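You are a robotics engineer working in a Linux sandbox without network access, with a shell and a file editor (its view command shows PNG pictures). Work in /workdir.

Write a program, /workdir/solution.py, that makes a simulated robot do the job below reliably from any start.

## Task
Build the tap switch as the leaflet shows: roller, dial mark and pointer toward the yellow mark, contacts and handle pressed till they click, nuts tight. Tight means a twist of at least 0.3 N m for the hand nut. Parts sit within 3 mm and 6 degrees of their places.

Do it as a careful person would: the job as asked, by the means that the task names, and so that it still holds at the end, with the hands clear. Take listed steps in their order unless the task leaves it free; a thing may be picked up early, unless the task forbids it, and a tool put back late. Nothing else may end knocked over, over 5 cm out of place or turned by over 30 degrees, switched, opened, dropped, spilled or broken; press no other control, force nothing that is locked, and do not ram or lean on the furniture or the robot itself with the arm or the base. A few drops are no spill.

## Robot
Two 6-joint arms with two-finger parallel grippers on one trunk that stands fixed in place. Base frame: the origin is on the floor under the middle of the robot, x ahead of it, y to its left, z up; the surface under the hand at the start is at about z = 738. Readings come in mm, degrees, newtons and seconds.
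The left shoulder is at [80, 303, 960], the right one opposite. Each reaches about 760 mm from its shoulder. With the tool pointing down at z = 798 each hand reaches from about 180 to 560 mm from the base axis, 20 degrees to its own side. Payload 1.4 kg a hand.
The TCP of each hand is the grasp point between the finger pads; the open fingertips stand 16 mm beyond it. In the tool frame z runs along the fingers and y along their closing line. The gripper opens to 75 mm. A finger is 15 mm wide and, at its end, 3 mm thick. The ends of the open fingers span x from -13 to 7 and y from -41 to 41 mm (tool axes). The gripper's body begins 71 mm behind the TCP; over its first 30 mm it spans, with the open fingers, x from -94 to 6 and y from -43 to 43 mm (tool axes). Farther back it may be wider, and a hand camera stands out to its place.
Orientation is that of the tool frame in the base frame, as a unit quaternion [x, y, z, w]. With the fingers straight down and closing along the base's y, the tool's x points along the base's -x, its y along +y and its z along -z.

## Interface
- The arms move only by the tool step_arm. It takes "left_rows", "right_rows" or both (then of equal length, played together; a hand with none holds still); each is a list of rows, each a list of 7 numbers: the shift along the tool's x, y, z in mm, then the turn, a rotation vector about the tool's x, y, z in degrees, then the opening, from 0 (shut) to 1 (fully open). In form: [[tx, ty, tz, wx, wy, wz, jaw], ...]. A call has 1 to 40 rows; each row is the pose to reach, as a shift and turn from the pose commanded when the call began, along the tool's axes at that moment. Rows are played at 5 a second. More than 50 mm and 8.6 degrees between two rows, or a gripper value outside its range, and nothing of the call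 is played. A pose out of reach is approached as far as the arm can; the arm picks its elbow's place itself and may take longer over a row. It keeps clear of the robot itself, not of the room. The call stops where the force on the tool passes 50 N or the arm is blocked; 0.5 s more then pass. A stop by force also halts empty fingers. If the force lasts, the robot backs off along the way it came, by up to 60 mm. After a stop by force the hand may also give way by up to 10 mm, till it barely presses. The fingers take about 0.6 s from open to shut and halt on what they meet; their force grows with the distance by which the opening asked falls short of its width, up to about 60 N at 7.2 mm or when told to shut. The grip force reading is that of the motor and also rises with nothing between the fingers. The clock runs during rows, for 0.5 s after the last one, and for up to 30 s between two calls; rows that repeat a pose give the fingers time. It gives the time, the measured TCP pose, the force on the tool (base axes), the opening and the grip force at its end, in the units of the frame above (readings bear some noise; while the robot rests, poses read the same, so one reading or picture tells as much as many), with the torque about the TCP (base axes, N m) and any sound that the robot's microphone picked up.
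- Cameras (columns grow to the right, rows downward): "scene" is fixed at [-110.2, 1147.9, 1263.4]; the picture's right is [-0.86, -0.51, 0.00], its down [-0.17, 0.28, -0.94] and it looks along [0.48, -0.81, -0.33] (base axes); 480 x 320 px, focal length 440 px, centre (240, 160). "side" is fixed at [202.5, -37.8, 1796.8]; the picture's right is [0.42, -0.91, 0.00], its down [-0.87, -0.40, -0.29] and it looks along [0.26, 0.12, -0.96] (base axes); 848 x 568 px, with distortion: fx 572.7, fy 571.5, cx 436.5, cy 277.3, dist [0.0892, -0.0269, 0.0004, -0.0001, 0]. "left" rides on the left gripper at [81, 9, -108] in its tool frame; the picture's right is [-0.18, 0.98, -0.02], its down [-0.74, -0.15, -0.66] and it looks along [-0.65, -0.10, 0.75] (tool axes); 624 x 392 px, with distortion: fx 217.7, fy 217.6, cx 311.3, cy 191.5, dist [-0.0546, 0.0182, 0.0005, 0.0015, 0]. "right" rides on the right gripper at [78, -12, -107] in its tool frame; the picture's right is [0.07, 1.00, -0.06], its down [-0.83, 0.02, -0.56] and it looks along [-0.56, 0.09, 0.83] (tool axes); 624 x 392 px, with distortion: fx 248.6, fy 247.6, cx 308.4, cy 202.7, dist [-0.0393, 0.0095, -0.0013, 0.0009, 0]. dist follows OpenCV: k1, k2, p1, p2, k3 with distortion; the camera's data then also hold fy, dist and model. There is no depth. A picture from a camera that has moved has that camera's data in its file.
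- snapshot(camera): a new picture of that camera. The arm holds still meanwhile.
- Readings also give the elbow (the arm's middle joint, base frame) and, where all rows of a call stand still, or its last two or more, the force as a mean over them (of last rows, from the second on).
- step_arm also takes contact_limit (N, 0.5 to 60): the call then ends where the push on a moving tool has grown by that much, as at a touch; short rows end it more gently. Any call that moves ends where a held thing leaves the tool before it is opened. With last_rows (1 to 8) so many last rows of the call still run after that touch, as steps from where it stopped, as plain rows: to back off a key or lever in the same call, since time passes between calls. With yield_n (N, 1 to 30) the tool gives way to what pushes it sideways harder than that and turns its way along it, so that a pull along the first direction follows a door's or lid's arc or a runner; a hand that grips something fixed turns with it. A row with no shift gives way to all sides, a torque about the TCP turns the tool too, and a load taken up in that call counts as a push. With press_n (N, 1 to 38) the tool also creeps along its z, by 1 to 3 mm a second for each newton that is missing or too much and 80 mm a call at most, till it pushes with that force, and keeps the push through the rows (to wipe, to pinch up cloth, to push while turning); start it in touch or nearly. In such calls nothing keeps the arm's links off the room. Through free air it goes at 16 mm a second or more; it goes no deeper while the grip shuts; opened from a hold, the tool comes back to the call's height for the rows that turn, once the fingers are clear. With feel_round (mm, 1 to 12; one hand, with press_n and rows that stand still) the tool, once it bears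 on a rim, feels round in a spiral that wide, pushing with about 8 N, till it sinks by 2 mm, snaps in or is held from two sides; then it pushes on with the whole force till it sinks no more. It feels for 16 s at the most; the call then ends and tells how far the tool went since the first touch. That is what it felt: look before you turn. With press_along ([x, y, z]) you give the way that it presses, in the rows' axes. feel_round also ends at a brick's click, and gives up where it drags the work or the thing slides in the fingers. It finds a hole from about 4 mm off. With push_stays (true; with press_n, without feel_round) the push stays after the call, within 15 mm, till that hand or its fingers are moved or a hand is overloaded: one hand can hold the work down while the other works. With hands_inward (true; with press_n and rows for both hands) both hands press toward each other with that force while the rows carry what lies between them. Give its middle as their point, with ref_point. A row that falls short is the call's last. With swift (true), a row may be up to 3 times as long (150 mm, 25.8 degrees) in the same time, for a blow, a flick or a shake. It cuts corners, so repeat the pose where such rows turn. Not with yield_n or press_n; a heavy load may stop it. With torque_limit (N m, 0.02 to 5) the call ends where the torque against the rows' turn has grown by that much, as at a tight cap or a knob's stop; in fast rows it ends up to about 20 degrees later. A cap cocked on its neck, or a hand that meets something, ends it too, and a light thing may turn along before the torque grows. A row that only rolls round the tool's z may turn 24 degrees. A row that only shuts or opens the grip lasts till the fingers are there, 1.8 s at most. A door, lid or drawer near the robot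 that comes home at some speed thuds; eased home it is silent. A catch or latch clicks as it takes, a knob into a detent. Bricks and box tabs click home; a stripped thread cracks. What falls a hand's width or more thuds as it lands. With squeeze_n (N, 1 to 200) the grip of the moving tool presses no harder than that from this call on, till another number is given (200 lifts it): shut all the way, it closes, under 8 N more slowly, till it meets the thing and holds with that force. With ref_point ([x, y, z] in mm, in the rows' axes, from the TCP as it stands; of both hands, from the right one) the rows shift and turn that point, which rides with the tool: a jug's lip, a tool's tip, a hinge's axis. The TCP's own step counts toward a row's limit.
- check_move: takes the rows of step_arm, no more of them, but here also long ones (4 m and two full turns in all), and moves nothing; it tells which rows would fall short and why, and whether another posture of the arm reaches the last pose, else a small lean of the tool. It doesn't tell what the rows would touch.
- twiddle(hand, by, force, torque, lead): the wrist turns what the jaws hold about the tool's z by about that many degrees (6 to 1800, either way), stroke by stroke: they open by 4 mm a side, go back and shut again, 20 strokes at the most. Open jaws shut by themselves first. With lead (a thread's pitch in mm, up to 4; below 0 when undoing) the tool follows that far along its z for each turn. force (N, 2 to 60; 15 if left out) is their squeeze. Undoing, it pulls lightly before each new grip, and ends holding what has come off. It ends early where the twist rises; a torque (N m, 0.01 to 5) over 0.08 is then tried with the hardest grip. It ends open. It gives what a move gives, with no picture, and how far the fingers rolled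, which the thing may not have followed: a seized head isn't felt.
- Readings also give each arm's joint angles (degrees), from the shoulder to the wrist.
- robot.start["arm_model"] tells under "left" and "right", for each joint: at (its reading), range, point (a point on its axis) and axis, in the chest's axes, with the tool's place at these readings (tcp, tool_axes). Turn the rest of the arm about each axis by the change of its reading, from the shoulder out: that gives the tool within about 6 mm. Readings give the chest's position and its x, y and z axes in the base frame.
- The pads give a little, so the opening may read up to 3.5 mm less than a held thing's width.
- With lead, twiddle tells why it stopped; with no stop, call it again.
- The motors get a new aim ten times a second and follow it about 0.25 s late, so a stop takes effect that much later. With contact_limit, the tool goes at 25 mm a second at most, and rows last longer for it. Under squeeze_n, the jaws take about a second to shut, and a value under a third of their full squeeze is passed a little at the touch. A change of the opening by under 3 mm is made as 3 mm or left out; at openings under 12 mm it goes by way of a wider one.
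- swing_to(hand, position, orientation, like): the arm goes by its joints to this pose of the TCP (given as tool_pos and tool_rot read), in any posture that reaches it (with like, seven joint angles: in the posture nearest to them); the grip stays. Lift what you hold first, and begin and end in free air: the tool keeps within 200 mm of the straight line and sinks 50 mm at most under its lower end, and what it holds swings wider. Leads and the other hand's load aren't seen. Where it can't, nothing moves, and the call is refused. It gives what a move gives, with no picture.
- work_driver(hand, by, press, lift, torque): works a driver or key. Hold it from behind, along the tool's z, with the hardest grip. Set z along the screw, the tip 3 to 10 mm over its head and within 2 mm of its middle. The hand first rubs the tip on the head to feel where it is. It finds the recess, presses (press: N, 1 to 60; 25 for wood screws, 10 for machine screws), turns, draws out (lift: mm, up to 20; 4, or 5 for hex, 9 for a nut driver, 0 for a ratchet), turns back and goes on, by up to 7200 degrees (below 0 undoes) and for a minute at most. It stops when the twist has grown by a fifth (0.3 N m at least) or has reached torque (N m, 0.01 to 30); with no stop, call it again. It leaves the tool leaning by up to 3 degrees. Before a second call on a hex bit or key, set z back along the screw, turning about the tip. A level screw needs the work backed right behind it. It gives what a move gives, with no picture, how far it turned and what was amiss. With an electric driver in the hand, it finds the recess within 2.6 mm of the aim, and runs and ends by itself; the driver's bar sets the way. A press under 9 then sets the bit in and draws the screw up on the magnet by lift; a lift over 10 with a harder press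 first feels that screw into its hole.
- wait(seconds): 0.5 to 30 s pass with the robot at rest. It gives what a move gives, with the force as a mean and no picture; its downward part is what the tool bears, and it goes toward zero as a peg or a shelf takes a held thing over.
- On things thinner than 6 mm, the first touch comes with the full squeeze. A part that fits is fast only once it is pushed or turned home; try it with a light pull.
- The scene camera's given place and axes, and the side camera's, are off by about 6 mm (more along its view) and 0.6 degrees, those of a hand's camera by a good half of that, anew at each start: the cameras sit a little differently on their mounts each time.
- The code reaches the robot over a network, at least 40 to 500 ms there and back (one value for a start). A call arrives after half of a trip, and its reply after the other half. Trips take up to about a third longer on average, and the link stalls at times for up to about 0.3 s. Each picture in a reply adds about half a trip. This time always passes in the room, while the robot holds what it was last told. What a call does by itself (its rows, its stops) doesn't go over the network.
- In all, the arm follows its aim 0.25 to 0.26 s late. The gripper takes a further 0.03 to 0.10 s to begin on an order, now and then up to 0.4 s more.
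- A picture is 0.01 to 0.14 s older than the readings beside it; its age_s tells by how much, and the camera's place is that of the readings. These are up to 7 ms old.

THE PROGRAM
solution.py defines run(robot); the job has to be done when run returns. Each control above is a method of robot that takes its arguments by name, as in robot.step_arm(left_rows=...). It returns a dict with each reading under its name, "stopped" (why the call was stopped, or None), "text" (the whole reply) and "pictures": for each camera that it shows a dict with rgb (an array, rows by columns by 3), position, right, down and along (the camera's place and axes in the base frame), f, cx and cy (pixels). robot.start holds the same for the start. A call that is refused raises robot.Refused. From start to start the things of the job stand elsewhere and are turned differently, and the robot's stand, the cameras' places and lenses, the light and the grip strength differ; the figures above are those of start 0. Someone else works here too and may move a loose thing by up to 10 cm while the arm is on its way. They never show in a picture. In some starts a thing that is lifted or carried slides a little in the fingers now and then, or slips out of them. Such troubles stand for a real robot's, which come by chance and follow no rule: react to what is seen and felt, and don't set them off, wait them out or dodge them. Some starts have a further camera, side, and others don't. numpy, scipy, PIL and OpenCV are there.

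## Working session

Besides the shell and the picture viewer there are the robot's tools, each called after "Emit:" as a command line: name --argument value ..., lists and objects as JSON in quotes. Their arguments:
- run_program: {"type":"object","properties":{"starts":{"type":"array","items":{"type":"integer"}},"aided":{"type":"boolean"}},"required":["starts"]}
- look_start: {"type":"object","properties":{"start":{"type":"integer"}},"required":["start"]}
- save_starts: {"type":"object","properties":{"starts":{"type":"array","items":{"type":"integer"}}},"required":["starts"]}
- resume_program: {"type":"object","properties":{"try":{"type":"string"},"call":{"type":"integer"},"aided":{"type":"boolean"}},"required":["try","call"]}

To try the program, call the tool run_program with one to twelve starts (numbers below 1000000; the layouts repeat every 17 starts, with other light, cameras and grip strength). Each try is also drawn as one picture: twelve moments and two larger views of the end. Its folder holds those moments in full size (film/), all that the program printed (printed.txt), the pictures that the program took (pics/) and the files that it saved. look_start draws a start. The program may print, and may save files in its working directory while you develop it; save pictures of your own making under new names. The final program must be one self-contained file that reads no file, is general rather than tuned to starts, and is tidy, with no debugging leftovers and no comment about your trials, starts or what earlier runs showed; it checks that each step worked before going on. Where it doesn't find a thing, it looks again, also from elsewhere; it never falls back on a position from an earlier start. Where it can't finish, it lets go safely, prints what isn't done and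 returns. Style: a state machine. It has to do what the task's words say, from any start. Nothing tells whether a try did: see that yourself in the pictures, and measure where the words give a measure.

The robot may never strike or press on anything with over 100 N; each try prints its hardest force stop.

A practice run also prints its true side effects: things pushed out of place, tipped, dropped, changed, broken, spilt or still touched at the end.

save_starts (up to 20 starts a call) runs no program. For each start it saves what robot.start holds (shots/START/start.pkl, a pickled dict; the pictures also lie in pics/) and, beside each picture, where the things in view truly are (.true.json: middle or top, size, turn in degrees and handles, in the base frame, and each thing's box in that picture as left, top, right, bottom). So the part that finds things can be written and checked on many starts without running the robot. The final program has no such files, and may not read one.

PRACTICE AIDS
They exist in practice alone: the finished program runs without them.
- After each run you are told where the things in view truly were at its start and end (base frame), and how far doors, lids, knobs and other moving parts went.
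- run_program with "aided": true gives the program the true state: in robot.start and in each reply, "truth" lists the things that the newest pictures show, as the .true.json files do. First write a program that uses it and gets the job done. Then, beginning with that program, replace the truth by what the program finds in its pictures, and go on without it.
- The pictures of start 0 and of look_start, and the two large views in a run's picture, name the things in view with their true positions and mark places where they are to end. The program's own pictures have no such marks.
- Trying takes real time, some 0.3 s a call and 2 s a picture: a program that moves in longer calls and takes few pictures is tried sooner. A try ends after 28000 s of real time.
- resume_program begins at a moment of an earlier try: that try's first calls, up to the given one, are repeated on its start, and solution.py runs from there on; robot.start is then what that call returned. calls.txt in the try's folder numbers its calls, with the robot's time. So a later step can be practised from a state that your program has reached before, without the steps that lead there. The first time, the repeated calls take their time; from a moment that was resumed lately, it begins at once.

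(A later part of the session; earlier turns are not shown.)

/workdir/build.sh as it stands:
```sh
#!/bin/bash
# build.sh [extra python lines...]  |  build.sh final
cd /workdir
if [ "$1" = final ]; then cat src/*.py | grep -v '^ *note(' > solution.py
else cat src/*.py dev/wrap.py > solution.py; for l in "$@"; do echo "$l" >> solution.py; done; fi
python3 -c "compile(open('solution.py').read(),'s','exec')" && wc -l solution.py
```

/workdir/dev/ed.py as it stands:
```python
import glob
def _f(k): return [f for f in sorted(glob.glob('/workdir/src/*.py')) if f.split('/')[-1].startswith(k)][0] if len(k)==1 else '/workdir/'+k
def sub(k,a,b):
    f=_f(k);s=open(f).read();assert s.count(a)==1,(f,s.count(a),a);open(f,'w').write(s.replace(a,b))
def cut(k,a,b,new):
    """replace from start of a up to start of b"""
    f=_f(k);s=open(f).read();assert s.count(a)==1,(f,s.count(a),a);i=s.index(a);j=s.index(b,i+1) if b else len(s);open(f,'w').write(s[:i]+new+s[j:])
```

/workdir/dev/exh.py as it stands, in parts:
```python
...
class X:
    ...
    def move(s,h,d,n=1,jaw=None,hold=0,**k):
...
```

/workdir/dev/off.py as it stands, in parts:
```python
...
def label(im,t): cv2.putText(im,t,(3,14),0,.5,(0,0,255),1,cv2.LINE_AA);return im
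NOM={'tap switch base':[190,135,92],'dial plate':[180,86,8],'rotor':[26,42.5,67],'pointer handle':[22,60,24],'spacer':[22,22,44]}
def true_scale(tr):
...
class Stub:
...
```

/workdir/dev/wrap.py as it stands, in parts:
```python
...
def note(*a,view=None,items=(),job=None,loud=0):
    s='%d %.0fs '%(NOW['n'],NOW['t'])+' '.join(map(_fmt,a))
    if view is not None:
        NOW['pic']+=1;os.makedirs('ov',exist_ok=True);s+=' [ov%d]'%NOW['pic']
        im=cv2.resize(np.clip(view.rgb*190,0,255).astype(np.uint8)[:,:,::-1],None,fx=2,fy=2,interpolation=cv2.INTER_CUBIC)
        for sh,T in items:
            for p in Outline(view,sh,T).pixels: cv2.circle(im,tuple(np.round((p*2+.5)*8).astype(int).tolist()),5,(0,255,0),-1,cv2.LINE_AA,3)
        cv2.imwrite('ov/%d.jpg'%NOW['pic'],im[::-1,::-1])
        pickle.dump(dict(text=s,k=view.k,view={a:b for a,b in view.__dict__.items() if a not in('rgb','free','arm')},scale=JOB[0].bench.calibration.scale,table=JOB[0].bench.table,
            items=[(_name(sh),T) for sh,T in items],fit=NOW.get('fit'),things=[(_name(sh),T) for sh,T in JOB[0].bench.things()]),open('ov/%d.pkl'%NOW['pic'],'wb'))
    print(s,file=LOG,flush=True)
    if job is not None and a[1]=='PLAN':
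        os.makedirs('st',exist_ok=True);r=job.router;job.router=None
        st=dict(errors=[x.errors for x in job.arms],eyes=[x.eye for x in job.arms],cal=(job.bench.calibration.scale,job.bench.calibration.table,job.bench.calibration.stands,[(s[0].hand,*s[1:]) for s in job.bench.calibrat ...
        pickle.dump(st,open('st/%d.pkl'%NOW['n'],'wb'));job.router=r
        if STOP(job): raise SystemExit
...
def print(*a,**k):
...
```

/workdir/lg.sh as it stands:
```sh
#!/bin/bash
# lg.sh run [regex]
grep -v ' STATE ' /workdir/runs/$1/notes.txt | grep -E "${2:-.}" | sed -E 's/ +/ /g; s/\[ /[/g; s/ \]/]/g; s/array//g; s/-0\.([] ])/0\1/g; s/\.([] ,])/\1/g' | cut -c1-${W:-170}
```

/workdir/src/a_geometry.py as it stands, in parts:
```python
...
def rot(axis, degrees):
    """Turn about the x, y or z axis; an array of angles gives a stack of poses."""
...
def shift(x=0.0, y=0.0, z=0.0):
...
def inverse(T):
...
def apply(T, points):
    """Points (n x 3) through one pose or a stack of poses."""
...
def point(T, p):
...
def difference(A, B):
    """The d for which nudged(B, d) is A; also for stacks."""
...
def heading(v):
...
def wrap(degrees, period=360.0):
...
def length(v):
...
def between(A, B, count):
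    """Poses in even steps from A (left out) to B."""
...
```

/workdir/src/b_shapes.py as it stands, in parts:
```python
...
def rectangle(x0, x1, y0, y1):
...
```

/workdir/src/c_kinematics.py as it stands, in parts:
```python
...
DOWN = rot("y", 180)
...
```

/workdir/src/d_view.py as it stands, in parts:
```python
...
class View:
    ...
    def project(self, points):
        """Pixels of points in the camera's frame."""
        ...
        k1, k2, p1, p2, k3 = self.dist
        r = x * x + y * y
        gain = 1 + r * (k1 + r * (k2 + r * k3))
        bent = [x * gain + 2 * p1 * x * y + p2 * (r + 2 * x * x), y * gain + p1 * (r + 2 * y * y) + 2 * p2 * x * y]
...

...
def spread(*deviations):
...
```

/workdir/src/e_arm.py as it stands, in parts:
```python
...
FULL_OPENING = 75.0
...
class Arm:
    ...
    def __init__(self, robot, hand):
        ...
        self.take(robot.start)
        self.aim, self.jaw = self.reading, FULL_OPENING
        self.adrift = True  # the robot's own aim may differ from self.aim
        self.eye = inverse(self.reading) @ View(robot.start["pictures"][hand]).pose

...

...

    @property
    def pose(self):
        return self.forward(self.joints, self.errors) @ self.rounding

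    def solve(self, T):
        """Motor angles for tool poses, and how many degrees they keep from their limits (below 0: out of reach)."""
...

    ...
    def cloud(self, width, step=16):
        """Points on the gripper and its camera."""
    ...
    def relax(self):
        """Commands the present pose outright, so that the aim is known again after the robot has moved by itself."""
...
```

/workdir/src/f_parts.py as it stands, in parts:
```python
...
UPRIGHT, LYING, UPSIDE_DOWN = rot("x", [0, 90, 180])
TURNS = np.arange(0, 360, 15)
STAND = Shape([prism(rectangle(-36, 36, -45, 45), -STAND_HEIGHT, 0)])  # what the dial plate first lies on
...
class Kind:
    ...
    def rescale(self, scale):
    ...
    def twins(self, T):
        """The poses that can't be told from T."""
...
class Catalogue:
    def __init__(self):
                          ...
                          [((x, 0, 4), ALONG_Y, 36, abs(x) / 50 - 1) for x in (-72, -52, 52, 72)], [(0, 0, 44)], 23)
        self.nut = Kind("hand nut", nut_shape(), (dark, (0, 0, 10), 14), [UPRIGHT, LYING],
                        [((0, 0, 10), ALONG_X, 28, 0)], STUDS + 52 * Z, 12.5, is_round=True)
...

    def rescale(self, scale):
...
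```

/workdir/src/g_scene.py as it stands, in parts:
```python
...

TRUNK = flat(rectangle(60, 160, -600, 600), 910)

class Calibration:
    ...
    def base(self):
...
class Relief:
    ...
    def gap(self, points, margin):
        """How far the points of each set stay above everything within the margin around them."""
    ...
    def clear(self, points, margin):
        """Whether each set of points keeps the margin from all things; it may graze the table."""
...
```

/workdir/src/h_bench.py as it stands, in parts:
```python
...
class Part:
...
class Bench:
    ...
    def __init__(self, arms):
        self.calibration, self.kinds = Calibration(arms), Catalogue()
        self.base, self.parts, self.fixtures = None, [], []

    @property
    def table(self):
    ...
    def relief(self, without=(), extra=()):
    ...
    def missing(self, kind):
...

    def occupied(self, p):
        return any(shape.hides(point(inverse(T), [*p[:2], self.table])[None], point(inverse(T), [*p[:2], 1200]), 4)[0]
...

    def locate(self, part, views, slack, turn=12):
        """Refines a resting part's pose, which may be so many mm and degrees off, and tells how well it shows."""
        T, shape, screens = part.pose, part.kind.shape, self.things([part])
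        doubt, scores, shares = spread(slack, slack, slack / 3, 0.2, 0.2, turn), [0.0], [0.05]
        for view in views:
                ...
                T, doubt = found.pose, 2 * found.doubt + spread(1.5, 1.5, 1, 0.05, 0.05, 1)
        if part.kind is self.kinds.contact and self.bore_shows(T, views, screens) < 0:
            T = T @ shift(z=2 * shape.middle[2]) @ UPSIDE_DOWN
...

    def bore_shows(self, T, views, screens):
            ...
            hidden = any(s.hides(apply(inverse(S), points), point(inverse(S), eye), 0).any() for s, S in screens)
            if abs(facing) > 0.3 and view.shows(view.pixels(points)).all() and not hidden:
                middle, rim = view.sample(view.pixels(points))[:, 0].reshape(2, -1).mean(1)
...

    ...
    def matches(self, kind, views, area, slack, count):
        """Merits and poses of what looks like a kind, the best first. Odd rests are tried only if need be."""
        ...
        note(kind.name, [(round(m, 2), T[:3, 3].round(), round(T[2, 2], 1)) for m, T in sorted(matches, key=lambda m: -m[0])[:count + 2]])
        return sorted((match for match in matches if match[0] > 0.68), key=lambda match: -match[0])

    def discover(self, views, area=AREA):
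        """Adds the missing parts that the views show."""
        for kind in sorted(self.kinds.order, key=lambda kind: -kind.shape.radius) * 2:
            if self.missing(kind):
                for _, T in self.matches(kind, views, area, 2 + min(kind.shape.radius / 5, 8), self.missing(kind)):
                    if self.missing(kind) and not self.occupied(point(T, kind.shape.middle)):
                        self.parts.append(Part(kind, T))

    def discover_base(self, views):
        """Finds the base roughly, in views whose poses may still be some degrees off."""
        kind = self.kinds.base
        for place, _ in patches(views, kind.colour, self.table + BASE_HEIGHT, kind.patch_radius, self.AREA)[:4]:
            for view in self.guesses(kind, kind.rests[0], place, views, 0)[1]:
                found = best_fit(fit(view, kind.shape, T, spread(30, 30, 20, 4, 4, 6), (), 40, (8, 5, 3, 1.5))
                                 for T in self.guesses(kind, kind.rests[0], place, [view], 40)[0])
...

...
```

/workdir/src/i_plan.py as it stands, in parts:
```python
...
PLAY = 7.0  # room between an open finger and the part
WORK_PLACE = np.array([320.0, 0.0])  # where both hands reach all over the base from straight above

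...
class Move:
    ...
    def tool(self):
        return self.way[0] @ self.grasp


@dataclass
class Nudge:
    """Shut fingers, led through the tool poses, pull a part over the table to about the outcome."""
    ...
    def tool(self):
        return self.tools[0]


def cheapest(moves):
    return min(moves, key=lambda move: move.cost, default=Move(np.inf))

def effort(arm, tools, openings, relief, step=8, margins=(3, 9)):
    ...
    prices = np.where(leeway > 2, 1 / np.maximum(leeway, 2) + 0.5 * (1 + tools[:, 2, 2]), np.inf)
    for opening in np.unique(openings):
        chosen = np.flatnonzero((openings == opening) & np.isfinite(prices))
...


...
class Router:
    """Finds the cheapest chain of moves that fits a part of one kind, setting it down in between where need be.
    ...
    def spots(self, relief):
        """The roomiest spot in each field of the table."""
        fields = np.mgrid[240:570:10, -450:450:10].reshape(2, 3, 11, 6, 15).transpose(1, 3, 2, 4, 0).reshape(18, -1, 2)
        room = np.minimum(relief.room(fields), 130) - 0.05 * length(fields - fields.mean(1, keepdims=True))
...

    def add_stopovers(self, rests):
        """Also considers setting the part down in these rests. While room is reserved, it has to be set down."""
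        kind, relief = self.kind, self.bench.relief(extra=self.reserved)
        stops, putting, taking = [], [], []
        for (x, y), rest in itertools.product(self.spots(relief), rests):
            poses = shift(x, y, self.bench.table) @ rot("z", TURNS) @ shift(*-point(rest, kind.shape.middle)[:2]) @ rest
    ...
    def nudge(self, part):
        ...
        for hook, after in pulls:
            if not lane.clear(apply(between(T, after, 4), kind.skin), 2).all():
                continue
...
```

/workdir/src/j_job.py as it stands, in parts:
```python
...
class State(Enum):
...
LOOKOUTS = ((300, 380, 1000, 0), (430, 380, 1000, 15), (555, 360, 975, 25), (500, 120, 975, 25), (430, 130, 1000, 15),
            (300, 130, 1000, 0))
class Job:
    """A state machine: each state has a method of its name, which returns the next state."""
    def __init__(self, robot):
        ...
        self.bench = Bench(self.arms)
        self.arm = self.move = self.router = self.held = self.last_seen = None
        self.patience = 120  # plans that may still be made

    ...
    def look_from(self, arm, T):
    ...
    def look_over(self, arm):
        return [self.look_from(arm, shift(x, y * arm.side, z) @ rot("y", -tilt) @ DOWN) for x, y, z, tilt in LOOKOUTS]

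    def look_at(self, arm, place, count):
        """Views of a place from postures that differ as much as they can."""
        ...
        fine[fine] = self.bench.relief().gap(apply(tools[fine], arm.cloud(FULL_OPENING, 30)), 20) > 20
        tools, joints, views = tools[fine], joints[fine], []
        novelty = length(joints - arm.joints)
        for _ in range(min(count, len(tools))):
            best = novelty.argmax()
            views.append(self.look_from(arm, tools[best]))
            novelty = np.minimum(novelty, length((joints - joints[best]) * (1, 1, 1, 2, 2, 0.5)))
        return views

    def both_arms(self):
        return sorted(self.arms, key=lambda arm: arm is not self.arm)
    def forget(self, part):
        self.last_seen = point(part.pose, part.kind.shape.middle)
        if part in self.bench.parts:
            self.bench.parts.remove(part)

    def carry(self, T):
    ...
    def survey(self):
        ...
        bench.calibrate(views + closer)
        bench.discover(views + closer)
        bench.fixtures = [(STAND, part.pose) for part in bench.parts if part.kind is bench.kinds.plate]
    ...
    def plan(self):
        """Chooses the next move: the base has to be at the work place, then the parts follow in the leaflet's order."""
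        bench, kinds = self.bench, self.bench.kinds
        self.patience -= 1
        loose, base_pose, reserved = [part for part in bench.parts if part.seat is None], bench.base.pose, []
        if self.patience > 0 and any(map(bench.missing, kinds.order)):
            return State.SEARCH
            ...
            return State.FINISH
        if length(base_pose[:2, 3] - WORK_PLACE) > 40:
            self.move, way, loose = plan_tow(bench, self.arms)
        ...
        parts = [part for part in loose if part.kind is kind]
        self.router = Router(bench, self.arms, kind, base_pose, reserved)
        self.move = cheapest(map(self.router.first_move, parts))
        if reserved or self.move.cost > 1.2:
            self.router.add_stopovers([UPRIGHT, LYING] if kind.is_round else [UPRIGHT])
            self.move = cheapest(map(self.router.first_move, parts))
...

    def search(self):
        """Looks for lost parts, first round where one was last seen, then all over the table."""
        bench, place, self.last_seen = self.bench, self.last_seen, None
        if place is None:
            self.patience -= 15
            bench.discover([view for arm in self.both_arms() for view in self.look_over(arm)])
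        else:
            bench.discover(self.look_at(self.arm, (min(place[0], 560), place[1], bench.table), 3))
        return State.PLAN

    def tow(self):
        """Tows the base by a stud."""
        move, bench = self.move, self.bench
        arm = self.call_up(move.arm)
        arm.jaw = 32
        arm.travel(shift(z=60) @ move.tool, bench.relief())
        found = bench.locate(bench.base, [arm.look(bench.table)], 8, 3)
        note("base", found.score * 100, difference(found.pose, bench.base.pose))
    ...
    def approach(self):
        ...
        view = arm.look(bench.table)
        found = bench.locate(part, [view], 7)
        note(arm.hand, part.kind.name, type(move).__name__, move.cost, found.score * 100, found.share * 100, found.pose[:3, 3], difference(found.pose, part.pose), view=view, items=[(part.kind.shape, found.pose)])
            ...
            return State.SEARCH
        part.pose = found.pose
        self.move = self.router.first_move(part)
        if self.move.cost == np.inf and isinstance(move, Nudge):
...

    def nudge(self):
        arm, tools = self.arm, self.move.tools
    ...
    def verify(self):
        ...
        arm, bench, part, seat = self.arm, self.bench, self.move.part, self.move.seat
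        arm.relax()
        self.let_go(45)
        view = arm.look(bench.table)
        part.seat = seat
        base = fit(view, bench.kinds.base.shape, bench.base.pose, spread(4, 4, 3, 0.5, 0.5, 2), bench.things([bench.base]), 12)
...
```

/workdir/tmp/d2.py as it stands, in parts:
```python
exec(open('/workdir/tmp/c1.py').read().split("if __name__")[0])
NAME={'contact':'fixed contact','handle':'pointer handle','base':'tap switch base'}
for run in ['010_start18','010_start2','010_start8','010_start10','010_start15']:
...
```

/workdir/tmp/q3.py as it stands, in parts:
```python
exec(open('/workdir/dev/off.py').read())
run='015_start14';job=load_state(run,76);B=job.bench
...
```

View /workdir/tmp/a.png

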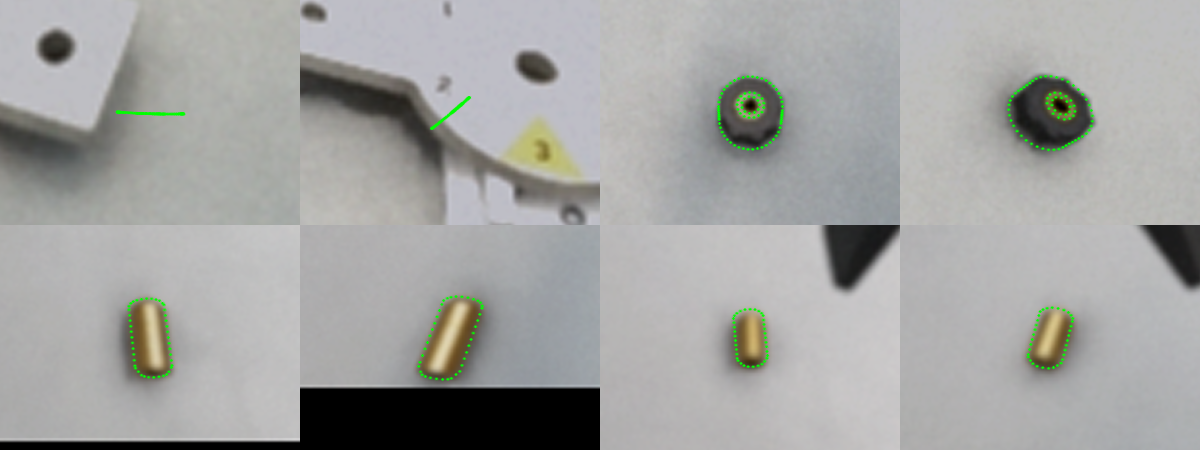

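```bash
cd /workdir && python3 - <<'E'
exec(open('/workdir/dev/ed.py').read())
sub('d','        r = x * x + y * y\n','        r = np.minimum(x * x + y * y, 0.3 * length(self.size / self.focal) ** 2)  # the model ends at the corners\n')
sub('g','rectangle(60, 160, -600, 600)','rectangle(60, 186, -600, 600)')
sub('h','''        doubt, scores, shares = spread(slack, slack, slack / 3, 0.2, 0.2, turn), [0.0], [0.05]''','''        doubt, scores, shares = spread(slack, slack, 0.7 * len(views), 0.2, 0.2, turn), [0.0], [0.05]''')
sub('h','''        if part.kind is self.kinds.contact and''','''        T = shift(z=part.pose[2, 3] - T[2, 3]) @ T
        if part.kind is self.kinds.contact and''')
sub('h','if abs(facing) > 0.3 and','if abs(facing) > 0.25 + 0.3 / len(views) and')
sub('h','''        self.base, self.parts, self.fixtures = None, [], []
''','''        self.base, self.parts, self.fixtures = None, [], []
        self.leads = []  # places where a missing part may be
''')
sub('h','''        return sorted((match for match in matches if match[0] > 0.68), key=lambda match: -match[0])''','''        return sorted(matches, key=lambda match: -match[0])''')
cut('h','    def discover(self','    def discover_base','''    def discover(self, views, area=AREA):
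        """Adds the missing parts that the views show, and gives the places of the best doubtful matches."""
        doubtful = {}
        for kind in sorted(self.kinds.order, key=lambda kind: -kind.shape.radius) * 2:
            slack = 3 + min(kind.shape.radius / 5, 8)
            for merit, T in self.matches(kind, views, area, slack, self.missing(kind)) if self.missing(kind) else ():
                if self.missing(kind) and not self.occupied(point(T, kind.shape.middle)):
                    if merit > 0.72:
                        self.parts.append(Part(kind, T))
                    else:
                        doubtful.setdefault(kind, T[:3, 3])
        return [place for kind, place in doubtful.items() if self.missing(kind)]

''')
sub('h','''        self.leads = []  # places where a missing part may be
''','')
sub('e','''        self.adrift = True  #''','''        self.mishaps = []  # tool poses of moves that went wrong
        self.adrift = True  #''')
sub('i','''    for opening in np.unique''','''    for T in arm.mishaps:
        prices += 1.5 * ((length(tools[:, :3, 3] - T[:3, 3]) < 15) & (abs(tools - T)[:, :3, :3].max((1, 2)) < 0.3))
    for opening in np.unique''')
sub('i','WORK_PLACE = np.array([320.0, 0.0])','WORK_PLACE = np.array([328.0, 0.0])')
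sub('i','''    def add_stopovers(self, rests):
        """Also considers setting the part down in these rests. While''','''    def add_stopovers(self):
        """Also considers setting the part down on the way. While''')
sub('i','itertools.product(self.spots(relief), rests)','itertools.product(self.spots(relief), kind.rests[:2] if kind.is_round else [UPRIGHT])')
sub('i','np.mgrid[240:570:10','np.mgrid[260:590:10')
sub('i','''            if not lane.clear(apply(between(T, after, 4), kind.skin), 2).all():''','''            on_table = after[0, 3] > min(T[0, 3], 280) and abs(after[1, 3]) < max(abs(T[1, 3]), 420)
            if not (on_table and lane.clear(apply(between(T, after, 4), kind.skin), 2).all()):''')
sub('j','add_stopovers([UPRIGHT, LYING] if kind.is_round else [UPRIGHT])','add_stopovers()')
sub('j','WORK_PLACE) > 40','WORK_PLACE) > 30')
sub('j','''self.held = self.last_seen = None
''','''self.held = self.home = None
        self.leads = []  # places where a missing part may be
        self.random = np.random.default_rng(0)
''')
sub('j','''        self.last_seen = point(part.pose, part.kind.shape.middle)
        if part in self.bench.parts:
''','''        if part in self.bench.parts:
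            self.leads = [point(part.pose, part.kind.shape.middle)]
''')
sub('j','''        return [self.look_from(arm, shift(x, y * arm.side, z) @ rot("y", -tilt) @ DOWN) for x, y, z, tilt in LOOKOUTS]''','''        turn = rot("z", self.random.uniform(-25, 25) if self.bench.base else 0)
        return [self.look_from(arm, shift(x, y * arm.side, z) @ rot("y", -tilt) @ DOWN @ turn) for x, y, z, tilt in LOOKOUTS]''')
sub('j','''        novelty = length(joints - arm.joints)
''','''        novelty = length((joints - arm.joints) * weights) * self.random.uniform(0.7, 1, len(joints))
''')
sub('j','''* (1, 1, 1, 2, 2, 0.5)))''','''* weights))''')
sub('j','''        tools, joints, views = tools[fine], joints[fine], []''','''        tools, joints, weights, views = tools[fine], joints[fine], (1, 1, 1, 2, 2, 0.5), []''')
cut('j','    def search(self','    def tow(','''    def search(self):
        """Looks for missing parts, first where they are suspected, then all over the table."""
        bench = self.bench
        if self.leads:
            x, y, _ = self.leads.pop(0)
            arm = self.arm if y * self.arm.side > -100 else self.both_arms()[1]
            views = []
            for view in self.look_at(arm, (np.clip(x, 300, 580), y, bench.table), 3, nearest=True):
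                views.append(view)
                if len(views) > 1 and not bench.discover(views) and bench.complete:
                    break
        else:
            self.patience -= 10
            self.leads = bench.discover([view for arm in self.both_arms() for view in self.look_over(arm)])
        return State.PLAN

''')
cut('j','    def look_at(','    def both_arms(','''    def look_at(self, arm, place, count, nearest=False):
        """Views of a place from postures that differ as much as they can, or else just enough."""
        stand_off = [shift(*-arm.eye[:3, 3] - distance * np.array([-0.27, 0, 0.96])) for distance in (260, 320)]
        tools = np.array([shift(*place) @ rot("z", turn) @ rot("y", tilt) @ rot("x", lean) @ DOWN @ back for turn in TURNS
                          for tilt in (-30, -15, 0, 15, 30) for lean in (-20, 0, 20) for back in stand_off])
        (joints, leeway), (x, y, z) = arm.solve(tools), tools[:, :3, 3].T
        fine = (leeway > 8) & (z > self.bench.table + 145) & (y * arm.side > -200) & (x > 280) & (x < 560)
        fine[fine] = self.bench.relief().gap(apply(tools[fine], arm.cloud(FULL_OPENING, 30)), 20) > 20
        tools, joints = tools[fine], joints[fine]
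        novelty = self.random.uniform(0.8, 1, len(tools)) * (70 if nearest else 200)
        for _ in range(min(count, len(tools))):
            best = np.argmax(novelty - 0.2 * abs(joints - arm.joints).max(1))
            yield self.look_from(arm, tools[best])
            novelty = np.minimum(novelty, length((joints - joints[best]) * (1, 1, 1, 2, 2, 0.7)))

''')
sub('j','''                if len(views) > 1 and not bench.discover(views) and bench.complete:
                    break
''','''                if len(views) > 1:
                    bench.discover(views)
                if bench.complete:
                    break
''')
sub('h','''    def occupied(''','''    @property
    def complete(self):
        return not any(map(self.missing, self.kinds.order))

    def occupied(''')
sub('j','any(map(bench.missing, kinds.order))','not bench.complete')
sub('j','        bench.discover(views + closer)','        self.leads = bench.discover(views + closer)')
cut('j','''        part.pose = found.pose
''','''    def nudge(''','''        off = difference(found.pose, part.pose)
        move.follow(found.pose @ inverse(part.pose) if len(part.kind.twins(part.pose)) == 1 else shift(*off[:3]))
        part.pose = found.pose
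        if length(off[:3]) > 12 or arm.solve(move.tool)[1] < -2:
            return State.PLAN
        return State.NUDGE if isinstance(move, Nudge) else State.PICK_UP

''')
sub('j','bench.locate(part, [view], 7)','bench.locate(part, [view], 8)')
sub('i','''        return self.way[0] @ self.grasp
''','''        return self.way[0] @ self.grasp

    def follow(self, displacement):
        self.way[0] = displacement @ self.way[0]
''')
sub('i','''        return self.tools[0]
''','''        return self.tools[0]

    def follow(self, displacement):
        self.tools = displacement @ self.tools
''')
sub('j','''        self.router = Router(bench, self.arms, kind, base_pose, reserved)''','''        router = Router(bench, self.arms, kind, base_pose, reserved)''')
s=open('src/j_job.py').read().replace('self.move = self.router = self.held','self.move = self.held').replace('self.router.','router.');open('src/j_job.py','w').write(s)
sub('dev/wrap.py',"r=job.router;job.router=None","");sub('dev/wrap.py',";job.router=r","")
sub('j','''        arm.relax()
        if self.held is not None and''','''        arm.relax()
        if move and move.arm:
            move.arm.mishaps.append(move.tool if self.held is None else move.way[-1] @ move.grasp)
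        if self.held is not None and''')
sub('j','''        self.patience -= 1
''','''        self.patience, self.move = self.patience - 1, None
''')
E
cat > tmp/p1.py <<'E'
exec(open('/workdir/dev/off.py').read())
L=pickle.load(open('/workdir/tmp/lay.pkl','rb'));S=pickle.load(open('/workdir/shots/0/start.pkl','rb'))
seed=int(sys.argv[1]) if len(sys.argv)>1 else 0
for k in (map(int,sys.argv[2:]) if len(sys.argv)>2 else range(17)):
    rng=np.random.default_rng(seed*100+k);job=Job(Stub(S));B=job.bench;K=B.kinds;s=rng.uniform(.93,1.07);K.rescale(s);t0=time.time();off=rng.normal(size=2)*8
    N={'fixed contact':K.contact,'pointer handle':K.handle,'rotor':K.rotor,'spacer':K.spacer,'hand nut':K.nut,'dial plate':K.plate,'tap switch base':K.base}
    for t in L[k]:
        if t['name'] not in N: continue
        kd=N[t['name']];r=kd.rests[0];T=shift(*t['centre'][:2]+off,B.table)@rot('z',t['yaw'] if kd is not K.contact else rng.uniform(0,360))@shift(*-point(r,kd.shape.middle)[:2])@r
        if kd is K.base: B.base=Part(kd,T)
        else: B.parts.append(Part(kd,T))
        if kd is K.plate: B.fixtures.append((STAND,T))
    out=[]
    for step in range(50):
        st=job.plan();m=job.move
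        if st is State.FINISH:
            out+=['STUCK '+p.kind.name+str(p.pose[:2,3].round()) for p in sorted(B.parts,key=lambda p:K.order.index(p.kind)) if p.seat is None][:1];break
        if st is State.TOW: B.base.pose=m.way[-1];out.append('TOW%d'%heading(m.way[-1][:2,0]));continue
        kd=m.part.kind;nm=kd.name.split()[-1][0]
        if isinstance(m,Nudge): out.append('~'+nm+'%d>%d'%tuple(length((point(T,kd.shape.middle)-m.arm.mount[:3,3])[:2]) for T in(m.part.pose,m.outcome)));m.part.pose=m.outcome;continue
        m.part.pose,m.part.seat=m.way[1],m.seat;out.append(nm.upper() if m.seat is not None else nm)
    print(k,len(out),''.join(o if len(o)==1 else ' '+o+' ' for o in out),'%.0fs'%(time.time()-t0),flush=True)
E
python3 tmp/p1.py 1
```

```text
0 28  TOW22 cCcCccCccCccC ~c714>692  ~c692>643 cCRSsS ~p570>562 pPNNH 12s
1 31  ~c570>608 snh TOW-31 cCccCccCccCccC ~c647>574 cCRSS ~p576>567 pPNNH 13s
2 26 cn TOW178 cCcCcCcCccCccCRSS ~p547>538 pPNNH 9s
3 28 h TOW-133 cCcCcCccCccC ~c597>586 ccCRSsS ~p646>638 pPNNH 10s
4 28 r TOW-139 cCcCcCccCccCccCRSS ~p637>629 pPNnNhH 10s
5 31 csh TOW-143 CcCccCccCccC ~c646>573 cccCrRSS ~p615>606 pPNNH 12s
6 30 ssn TOW-24 cCccCccCccCccCccCRSS ~p608>601 pPNNH 11s
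7 28 n TOW1 cCccCccCccCccCccCRsSsSPNNH 10s
8 29 cs TOW-143 cCcCccCccCccCccCRSSpPNN ~h717>644 hH 11s
9 29 ccn TOW-30 CcCcCccCccCccCrRSsSpPNNhH 11s
10 30 ccn TOW-153  TOW-179 CcCcCcCccC ~c679>606 ccCrRSS ~p643>635 pPNNhH 11s
11 30  TOW-42 cCcCccCccCccC ~c621>546 ccCrRSsS ~p573>565 pPNnNH 11s
12 25 cc TOW-172 CcCcCcCccCccCRSS ~p566>556 PNNhH 9s
13 29 rs TOW-150 cCcCccCccCccCccCRSS ~p538>528 PNnNhH 11s
14 26  TOW169 cCcCcCcCccCccCRS ~s685>610 sS ~p589>581 pPNNH 9s
15 27 cs TOW0 CcCcCccCccCccCRSS ~p557>549 pPNnNH 11s
16 28 csn TOW-163 CcCcCccCccC ~c682>607 cCrRSsSpPNNH 11s
```

```bash
cd /workdir && ./build.sh "STOP=lambda job: job.patience<60"
```

```text
1604 solution.py
```

Emit:
run_program --starts '[9,14,12,3]' --aided true

```text
start 9: the program ran to its end; ended at 1795 s after 462 calls; force stops 0; side effects: none; picture: runs/017_start9/film.png
truly, at the start (base frame, mm): tap switch base middle [506.0, -113.0, 776.0], turned -71.0 degrees; rotor middle [586.0, 245.0, 764.0], turned -88.0 degrees; spacer middle [556.0, 120.0, 753.0], turned -117.0 degrees; spacer middle [352.0, -152.0, 753.0], turned 92.0 degrees; dial plate middle [569.0, -343.0, 750.0], turned -102.0 degrees; fixed contact middle [338.0, 77.0, 739.0], turned -83.0 degrees; fixed contact middle [400.0, 43.0, 739.0], turned 133.0 degrees; fixed contact middle [478.0, 116.0, 739.0], turned -24.0 degrees; fixed contact middle [482.0, -393.0, 739.0], turned -163.0 degrees; fixed contact middle [439.0, 256.0, 739.0], turned 111.0 degrees; fixed contact middle [572.0, 171.0, 739.0], turned -138.0 degrees; hand nut middle [314.0, -45.0, 741.0], turned 59.0 degrees; hand nut middle [406.0, -356.0, 741.0], turned 64.0 degrees; pointer handle middle [621.0, -117.0, 744.0], turned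 164.0 degrees
truly, at the end (base frame, mm): tap switch base middle [353.0, 10.0, 776.0], turned -38.0 degrees; rotor middle [346.0, 0.0, 790.0], turned -38.0 degrees; spacer middle [297.0, 53.0, 779.0], turned 116.0 degrees; spacer middle [409.0, -35.0, 779.0], turned -100.0 degrees; dial plate middle [354.0, 9.0, 805.0], turned -38.0 degrees; fixed contact middle [321.0, -3.0, 770.0], turned 5.0 degrees; fixed contact middle [358.0, 44.0, 770.0], turned -173.0 degrees; fixed contact middle [385.0, 23.0, 770.0], turned -124.0 degrees; fixed contact middle [348.0, -25.0, 770.0], turned -108.0 degrees; fixed contact middle [326.0, 31.0, 770.0], turned 38.0 degrees; fixed contact middle [381.0, -12.0, 770.0], turned -19.0 degrees; hand nut middle [297.0, 54.0, 823.0], turned -74.0 degrees; hand nut middle [410.0, -34.0, 823.0], turned 51.0 degrees; pointer handle middle [354.0, 12.0, 823.0], turned -38.0 degrees
INSERT: the rotor doesn't go on

start 14: the program ran to its end; ended at 1350 s after 567 calls; force stops 0; side effects: none; picture: runs/017_start14/film.png
truly, at the start (base frame, mm): tap switch base middle [447.0, -28.0, 781.0], turned -178.0 degrees; rotor middle [433.0, 164.0, 769.0], turned 95.0 degrees; spacer middle [293.0, 233.0, 757.0], turned 177.0 degrees; spacer middle [675.0, 9.0, 757.0], turned -86.0 degrees; dial plate middle [647.0, -255.0, 754.0], turned -100.0 degrees; fixed contact middle [630.0, -93.0, 743.0], turned 133.0 degrees; fixed contact middle [430.0, 294.0, 743.0], turned -6.0 degrees; fixed contact middle [524.0, 123.0, 743.0], turned 126.0 degrees; fixed contact middle [630.0, 168.0, 743.0], turned -158.0 degrees; fixed contact middle [626.0, 12.0, 743.0], turned 86.0 degrees; fixed contact middle [521.0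, 415.0, 743.0], turned 49.0 degrees; hand nut middle [465.0, -206.0, 745.0], turned 30.0 degrees; hand nut middle [375.0, -375.0, 745.0], turned -25.0 degrees; pointer handle middle [521.0, -202.0, 748.0], turned 178.0 degrees
truly, at the end (base frame, mm): tap switch base middle [338.0, -2.0, 781.0], turned 165.0 degrees; rotor middle [341.0, 10.0, 795.0], turned 166.0 degrees; spacer middle [267.0, 17.0, 784.0], turned 44.0 degrees; spacer middle [599.0, 48.0, 757.0], turned -86.0 degrees; dial plate middle [647.0, -255.0, 754.0], turned -100.0 degrees; fixed contact middle [355.0, -41.0, 774.0], turned 42.0 degrees; fixed contact middle [313.0, -27.0, 774.0], turned 76.0 degrees; fixed contact middle [329.0, 32.0, 774.0], turned 68.0 degrees; fixed contact middle [304.0, 7.0, 774.0], turned 41.0 degrees; fixed contact middle [363.0, 23.0, 774.0], turned -81.0 degrees; fixed contact middle [371.0, -11.0, 774.0], turned -27.0 degrees; hand nut middle [465.0, -206.0, 745.0], turned 30.0 degrees; hand nut middle [375.0, -375.0, 745.0], turned -25.0 degrees; pointer handle middle [521.0, -202.0, 748.0], turned 178.0 degrees; leaflet middle [823.0, -4.0, 873.0], turned -96.0 degrees
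INSERT: the rotor doesn't go on

start 12: the program ran to its end; ended at 1467 s after 536 calls; force stops 0; side effects: ts nut1 was turned back after it was tightened; picture: runs/017_start12/film.png
truly, at the start (base frame, mm): tap switch base middle [547.0, -1.0, 796.0], turned -115.0 degrees; rotor middle [447.0, -216.0, 783.0], turned 177.0 degrees; spacer middle [279.0, 177.0, 771.0], turned -1.0 degrees; spacer middle [565.0, 257.0, 771.0], turned -18.0 degrees; dial plate middle [614.0, -222.0, 766.0], turned -89.0 degrees; fixed contact middle [322.0, 354.0, 755.0], turned 28.0 degrees; fixed contact middle [555.0, 369.0, 755.0], turned -150.0 degrees; fixed contact middle [363.0, -293.0, 755.0], turned 83.0 degrees; fixed contact middle [385.0, 19.0, 755.0], turned -117.0 degrees; fixed contact middle [320.0, 23.0, 755.0], turned 74.0 degrees; fixed contact middle [396.0, 124.0, 755.0], turned -49.0 degrees; hand nut middle [548.0, 216.0, 757.0], turned 62.0 degrees; hand nut middle [517.0, -160.0, 757.0], turned 138.0 degrees; pointer handle middle [531.0, -406.0, 760.0], turned 50.0 degrees
truly, at the end (base frame, mm): tap switch base middle [343.0, 1.0, 796.0], turned 174.0 degrees; rotor middle [344.0, 15.0, 811.0], turned 173.0 degrees; spacer middle [265.0, 10.0, 799.0], turned -142.0 degrees; spacer middle [421.0, -7.0, 799.0], turned 156.0 degrees; dial plate middle [342.0, 2.0, 826.0], turned 174.0 degrees; fixed contact middle [381.0, -3.0, 789.0], turned -131.0 degrees; fixed contact middle [305.0, 6.0, 789.0], turned 63.0 degrees; fixed contact middle [358.0, -33.0, 789.0], turned 68.0 degrees; fixed contact middle [321.0, -29.0, 789.0], turned -146.0 degrees; fixed contact middle [328.0, 36.0, 789.0], turned 22.0 degrees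; fixed contact middle [365.0, 32.0, 789.0], turned -129.0 degrees; hand nut middle [420.0, -7.0, 847.0], turned -65.0 degrees; hand nut middle [266.0, 10.0, 847.0], turned 154.0 degrees; pointer handle middle [342.0, 0.0, 847.0], turned 174.0 degrees

start 3: the program ran to its end; ended at 742 s after 326 calls; force stops 0; side effects: none; picture: runs/017_start3/film.png
truly, at the start (base frame, mm): tap switch base middle [576.0, 246.0, 776.0], turned -92.0 degrees; rotor middle [482.0, 408.0, 764.0], turned 97.0 degrees; spacer middle [614.0, 382.0, 752.0], turned -177.0 degrees; spacer middle [499.0, -73.0, 752.0], turned 135.0 degrees; dial plate middle [687.0, -111.0, 749.0], turned -87.0 degrees; fixed contact middle [568.0, -187.0, 738.0], turned 70.0 degrees; fixed contact middle [469.0, 359.0, 738.0], turned 55.0 degrees; fixed contact middle [655.0, 420.0, 738.0], turned -37.0 degrees; fixed contact middle [610.0, -66.0, 738.0], turned 10.0 degrees; fixed contact middle [531.0, 397.0, 738.0], turned -85.0 degrees; fixed contact middle [504.0, -200.0, 738.0], turned -55.0 degrees; hand nut middle [520.0, 443.0, 740.0], turned 66.0 degrees; hand nut middle [395.0, 407.0, 740.0], turned 166.0 degrees; pointer handle middle [380.0, 72.0, 743.0], turned 56.0 degrees
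truly, at the end (base frame, mm): tap switch base middle [330.0, 9.0, 776.0], turned -145.0 degrees; rotor middle [477.0, 411.0, 764.0], turned 91.0 degrees; spacer middle [614.0, 382.0, 752.0], turned -177.0 degrees; spacer middle [499.0, -73.0, 752.0], turned 135.0 degrees; dial plate middle [687.0, -111.0, 749.0], turned -87.0 degrees; fixed contact middle [302.0, -11.0, 769.0], turned 14.0 degrees; fixed contact middle [383.0, 393.0, 738.0], turned 84.0 degrees; fixed contact middle [655.0, 420.0, 738.0], turned -37.0 degrees; fixed contact middle [610.0, -66.0, 738.0], turned 10.0 degrees; fixed contact middle [299.0, 24.0, 769.0], turned 4.0 degrees; fixed contact middle [327.0, 44.0, 769.0], turned -140.0 degrees; hand nut middle [520.0, 443.0, 740.0], turned 66.0 degrees; hand nut middle [394.0, 413.0, 740.0], turned 164.0 degrees; pointer handle middle [399.0, -150.0, 743.0], turned -136.0 degrees
```

```bash
cd /workdir; ./lg.sh 017_start12 | grep -vE ' (down|above|set) ' | awk '/rotor Move/{f=1} f' | cut -c1-125; grep -h twiddle runs/017_start12/texts.txt | sed 's/ {.the.*//' | cut -c1-400
```

```text
380 820s right rotor Move 0.2 75.5 100.0 [451.3 -231.2 744.5] [-0.4 1 0 -0.1 -0.1 -1.3] [ov49]
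382 823s gripped 12.0 12.6 [-0.4 -0.2 0.4 0 0 0.1]
384 826s in hand 62.8 63.1 70.1 [0.3 0 0.1 0.1 -0.3 0.4] 12.0 [ov50]
384 826s base 86.4 66.3 [-0.3 0.7 -0.5 0.2 -0.1 -0.1] [ov51]
390 832s lower 17.1 [-0.1 -0.9 13.5 -0.4 0.1 0]
391 834s lower 2.5 [-0.3 -0.4 0.4 -0.3 0.1 0.1]
392 834s lower -3 [0.4 -0.2 -0.8 -0.2 0.1 0]
395 837s seated rotor 85.0 68.9 [-0.1 -0.6 0 -0.1 0 1.4] [ov52]
398 846s left spacer Move 0.1 83.0 100.0 [282.9 175.9 744.5] [-0.6 0 0 0.1 0 -2.4] [ov53]
400 849s gripped 22.2 23.1 [-0.1 -0.3 -1.1 0.2 0.2 0.2]
402 857s in hand 87.4 83.7 67.3 [0.6 0 -0.1 0 -0.7 0.1] 22.2 [ov54]
402 857s base 83.2 74.8 [-0.7 0.4 -0.2 0.2 0.3 -0.2] [ov55]
405 861s lower 58.9 [1.4 -0.1 58.1 -0.1 0.4 0.3]
406 862s lower 47.1 [1.2 0 46.5 -0.1 0.4 0.3]
407 863s lower 35.5 [1.1 -0.3 35.1 -0.1 0.4 0.3]
408 865s lower 24.1 [1.2 0.3 23.4 -0.1 0.4 0.3]
409 866s lower 12.4 [1.1 -0.1 11.6 -0.1 0.4 0.3]
410 868s lower 0.6 [0.8 0.1 -0.4 0 0.5 0.3]
411 868s lower -3 [1 -0.3 -1.5 0.1 0.4 0.3]
414 871s seated spacer 82.7 96.0 [0.5 0.1 -0.6 -0.2 0.3 0.2] [ov56]
416 875s left spacer Move 0.3 82.2 100.0 [569.4 256.2 744.5] [-0.7 0.5 0 0 0 -2.4] [ov57]
419 880s gripped 22.3 23.1 [1.7 -0.3 3.1 -0.2 -0.4 0]
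421 888s in hand 92.4 91.6 67.7 [-0.4 0.2 -0.2 -0.4 -1.1 0] 22.3 [ov58]
421 888s base 84.0 59.8 [0.4 -0.6 0.2 -0.1 -0.2 0] [ov59]
427 893s lower 59.8 [0.7 0.6 58.4 0.1 0.3 0.1]
428 895s lower 47.4 [1.2 0.5 48.8 0.1 0.2 -0.1]
429 896s lower 37.8 [1.1 0.3 38.7 0.1 0.2 -0.1]
430 897s lower 27.7 [0.6 0.1 26.4 0.1 0.2 -0.1]
431 899s lower 15.4 [0.8 0.5 13.8 0.1 0.2 -0.1]
432 900s lower 2.8 [1 0.9 1.2 0 0.1 0.1]
433 901s lower -3 [1 0.5 -1.4 0 0.1 0.1]
436 904s seated spacer 80.2 91.9 [0.6 -0.4 -0.1 0.5 0.2 0.5] [ov60]
439 914s right dial plate Nudge 5.3 84.7 59.4 [619.3 -222.8 758.5] [-0.6 -0.2 0 0.1 -0.2 -0.2] [ov61]
445 926s dial plate [(1.09, ([617, -211, 759]), 1.0)]
447 933s right dial plate Move 1.8 82.2 100.0 [617.1 -211 759] [0.5 0 0 0.2 -0.2 0.2] [ov62]
449 936s gripped 37.6 37.8 [-0.9 0.4 -1 0 0 0.2]
451 942s in hand 84.6 85.4 53.4 [0.2 -0.6 -1.1 0.2 -0.2 0.6] 37.6 [ov63]
457 956s left dial plate Move 0.2 89.8 92.2 [313.6 216.1 745] [-2.4 0.8 0 0 0.1 0.2] [ov64]
459 960s gripped 37.4 37.8 [0.7 -0.2 0.3 0 0.2 0.5]
461 964s in hand 94.3 94.3 26.6 [-0.2 0.2 -0.4 0 0.1 -0.2] 37.4 [ov65]
461 964s base 85.4 35.7 [-1 -0.7 -0.5 0.2 -0.1 -0.1] [ov66]
466 969s lower 14.7 [-0.4 1.2 11.3 0.3 0.4 0.2]
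467 971s lower 0.3 [0.8 0 0.6 0.2 0.3 0.1]
468 972s lower -3 [0.8 -0.1 0.5 0.2 0.3 0.1]
471 974s seated dial plate 80.4 72.8 [0.1 -0.6 1.5 0.1 0.5 0.3] [ov67]
474 983s right hand nut Move 0.2 69.6 100.0 [522 -161.8 744.5] [-1.3 -0.8 0 0 0 -1.2] [ov68]
476 986s gripped 28.8 29.4 [-1.2 0.3 -0.9 0.1 0.2 0.3]
478 990s in hand 61.9 66.6 70.3 [-1.4 0.1 0.3 0 -0.6 0] 28.8 [ov69]
478 990s base 82.5 40.8 [-0.4 1.8 -1.7 -0.2 0.1 0.1] [ov70]
480 993s lower 4.0 [0.6 -1.6 6.4 -0.3 -0.2 0.1]
481 994s lower -3 [0 -1.1 6.1 -0.2 -0.2 0.2]
483 1068s twiddled [2.1 -2.9 2.7 0.1 -0.6 -28.2]
484 1138s twiddled [2.6 -6.4 -4.5 -0.1 0.3 -28.7]
485 1209s twiddled [4.2 -6.8 -5.2 0.8 -0.5 -28.9]
486 1281s twiddled [5.8 -9.7 -4.7 0.5 -1 -29.4]
487 1346s twiddled [9.2 -21.4 -4.7 -1.3 -1.1 -30.3]
491 1350s seated hand nut 86.1 67.2 [-0.1 -0.3 7.2 0 -0.1 -0.1] [ov71]
494 1359s left hand nut Move 0.2 82.8 100.0 [552.7 215.8 744.5] [-0.2 1.6 0 0 0 -1] [ov72]
496 1363s gripped 28.7 29.4 [-1.2 0.1 -2.6 0 0.3 0.3]
498 1367s in hand 61.3 70.7 70.5 [-2.4 -0.1 -0.1 -0.1 -0.9 0] 28.7 [ov73]
498 1367s base 79.7 26.3 [0.2 0.3 -1 -0.2 0 0] [ov74]
502 1371s lower 3.6 [1.2 1 6 0 0.1 0.2]
503 1372s lower -3 [0.5 0.3 5.8 0 0.2 0.1]
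505 1409s twiddled [0.2 2.4 2.1 -1.9 -2.7 -120]
509 1413s seated hand nut 71.9 64.7 [0 0 9.3 -0.2 0.3 0.3] [ov75]
512 1422s right handle Move 1.4 88.3 100.0 [538.5 -409.2 744.5] [-2.6 0.5 0 0 0 0] [ov76]
514 1426s gripped 22.7 23.1 [-0.7 -0.5 -0.8 -0.1 -0.1 -0.1]
516 1429s in hand 85.7 85.8 81.7 [0.2 0 0.5 0.1 0.7 -0.2] 22.7 [ov77]
521 1436s right handle Move 0.1 88.8 100.0 [369.3 -151.2 745] [-1.3 0 0 0 0 -0.7] [ov78]
523 1439s gripped 22.7 23.1 [-0.8 0.8 -0.6 0 0 -0.1]
525 1446s in hand 84.4 85.6 85.3 [-0.7 0 1.8 0.1 0.8 -0.2] 22.7 [ov79]
525 1446s base 85.1 33.3 [0 1.2 -1.3 0.2 0 0.3] [ov80]
528 1450s lower 2.8 [0.4 0.5 2.8 0 0.1 -0.1]
529 1451s lower -3 [0.7 0.6 -0.8 -0.1 0 -0.1]
531 1455s pressed 16 [0.7 -0.4 -1.7 0.1 -0.2 -0.2] snap
534 1458s seated handle 87.3 90.4 [-0.2 0.3 0.1 -0.2 0.1 0.5] [ov81]
536 1467s cpu 47.3 MB 205
483 1067.8 twiddle {'hand': 'right', 'by': 720, 'force': 20, 'torque': 0.5, 'lead': 1.25} [270.2, 6.2, 855.1] 74.6 [0.0, 0.3, -0.3]  fingers rolled: 37.0 | strokes: 3 {'fingers rolled': 37.0, 'strokes': 3}
484 1137.6 twiddle {'hand': 'right', 'by': 720, 'force': 20, 'torque': 0.5, 'lead': 1.25} [270.6, 2.9, 847.8] 74.6 [-0.8, -0.3, 0.9]  fingers rolled: 3.0 | strokes: 3 {'fingers rolled': 3.0, 'strokes': 3}
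485 1209.1 twiddle {'hand': 'right', 'by': 720, 'force': 20, 'torque': 0.5, 'lead': 1.25} [272.3, 2.5, 847.0] 74.6 [0.6, 0.7, 0.6]  fingers rolled: 1.0 | strokes: 2 {'fingers rolled': 1.0, 'strokes': 2}
486 1281.0 twiddle {'hand': 'right', 'by': 720, 'force': 20, 'torque': 0.5, 'lead': 1.25} [273.9, -0.4, 847.5] 75.0 [0.1, 0.0, 0.2]  fingers rolled: 14.0 | strokes: 3 {'fingers rolled': 14.0, 'strokes': 3}
487 1346.1 twiddle {'hand': 'right', 'by': 720, 'force': 20, 'torque': 0.5, 'lead': 1.25} [277.3, -12.2, 847.4] 0.0 [0.1, -0.1, 1.7] the grip shut on nothing fingers rolled: 1.0 | strokes: 1 | stopped: the grip shut on nothing {'fingers rolled': 1.0, 'strokes': 1}
505 1409.2 twiddle {'hand': 'left', 'by': 720, 'force': 20, 'torque': 0.5, 'lead': 1.25} [419.6, -6.2, 853.7] 29.2 [4.1, -2.3, 2.4] the arm has no room for the strokes fingers rolled: 63.0 | strokes: 4 | stopped: the arm has no room for the strokes {'fingers rolled': 63.0, 'strokes': 4}
```

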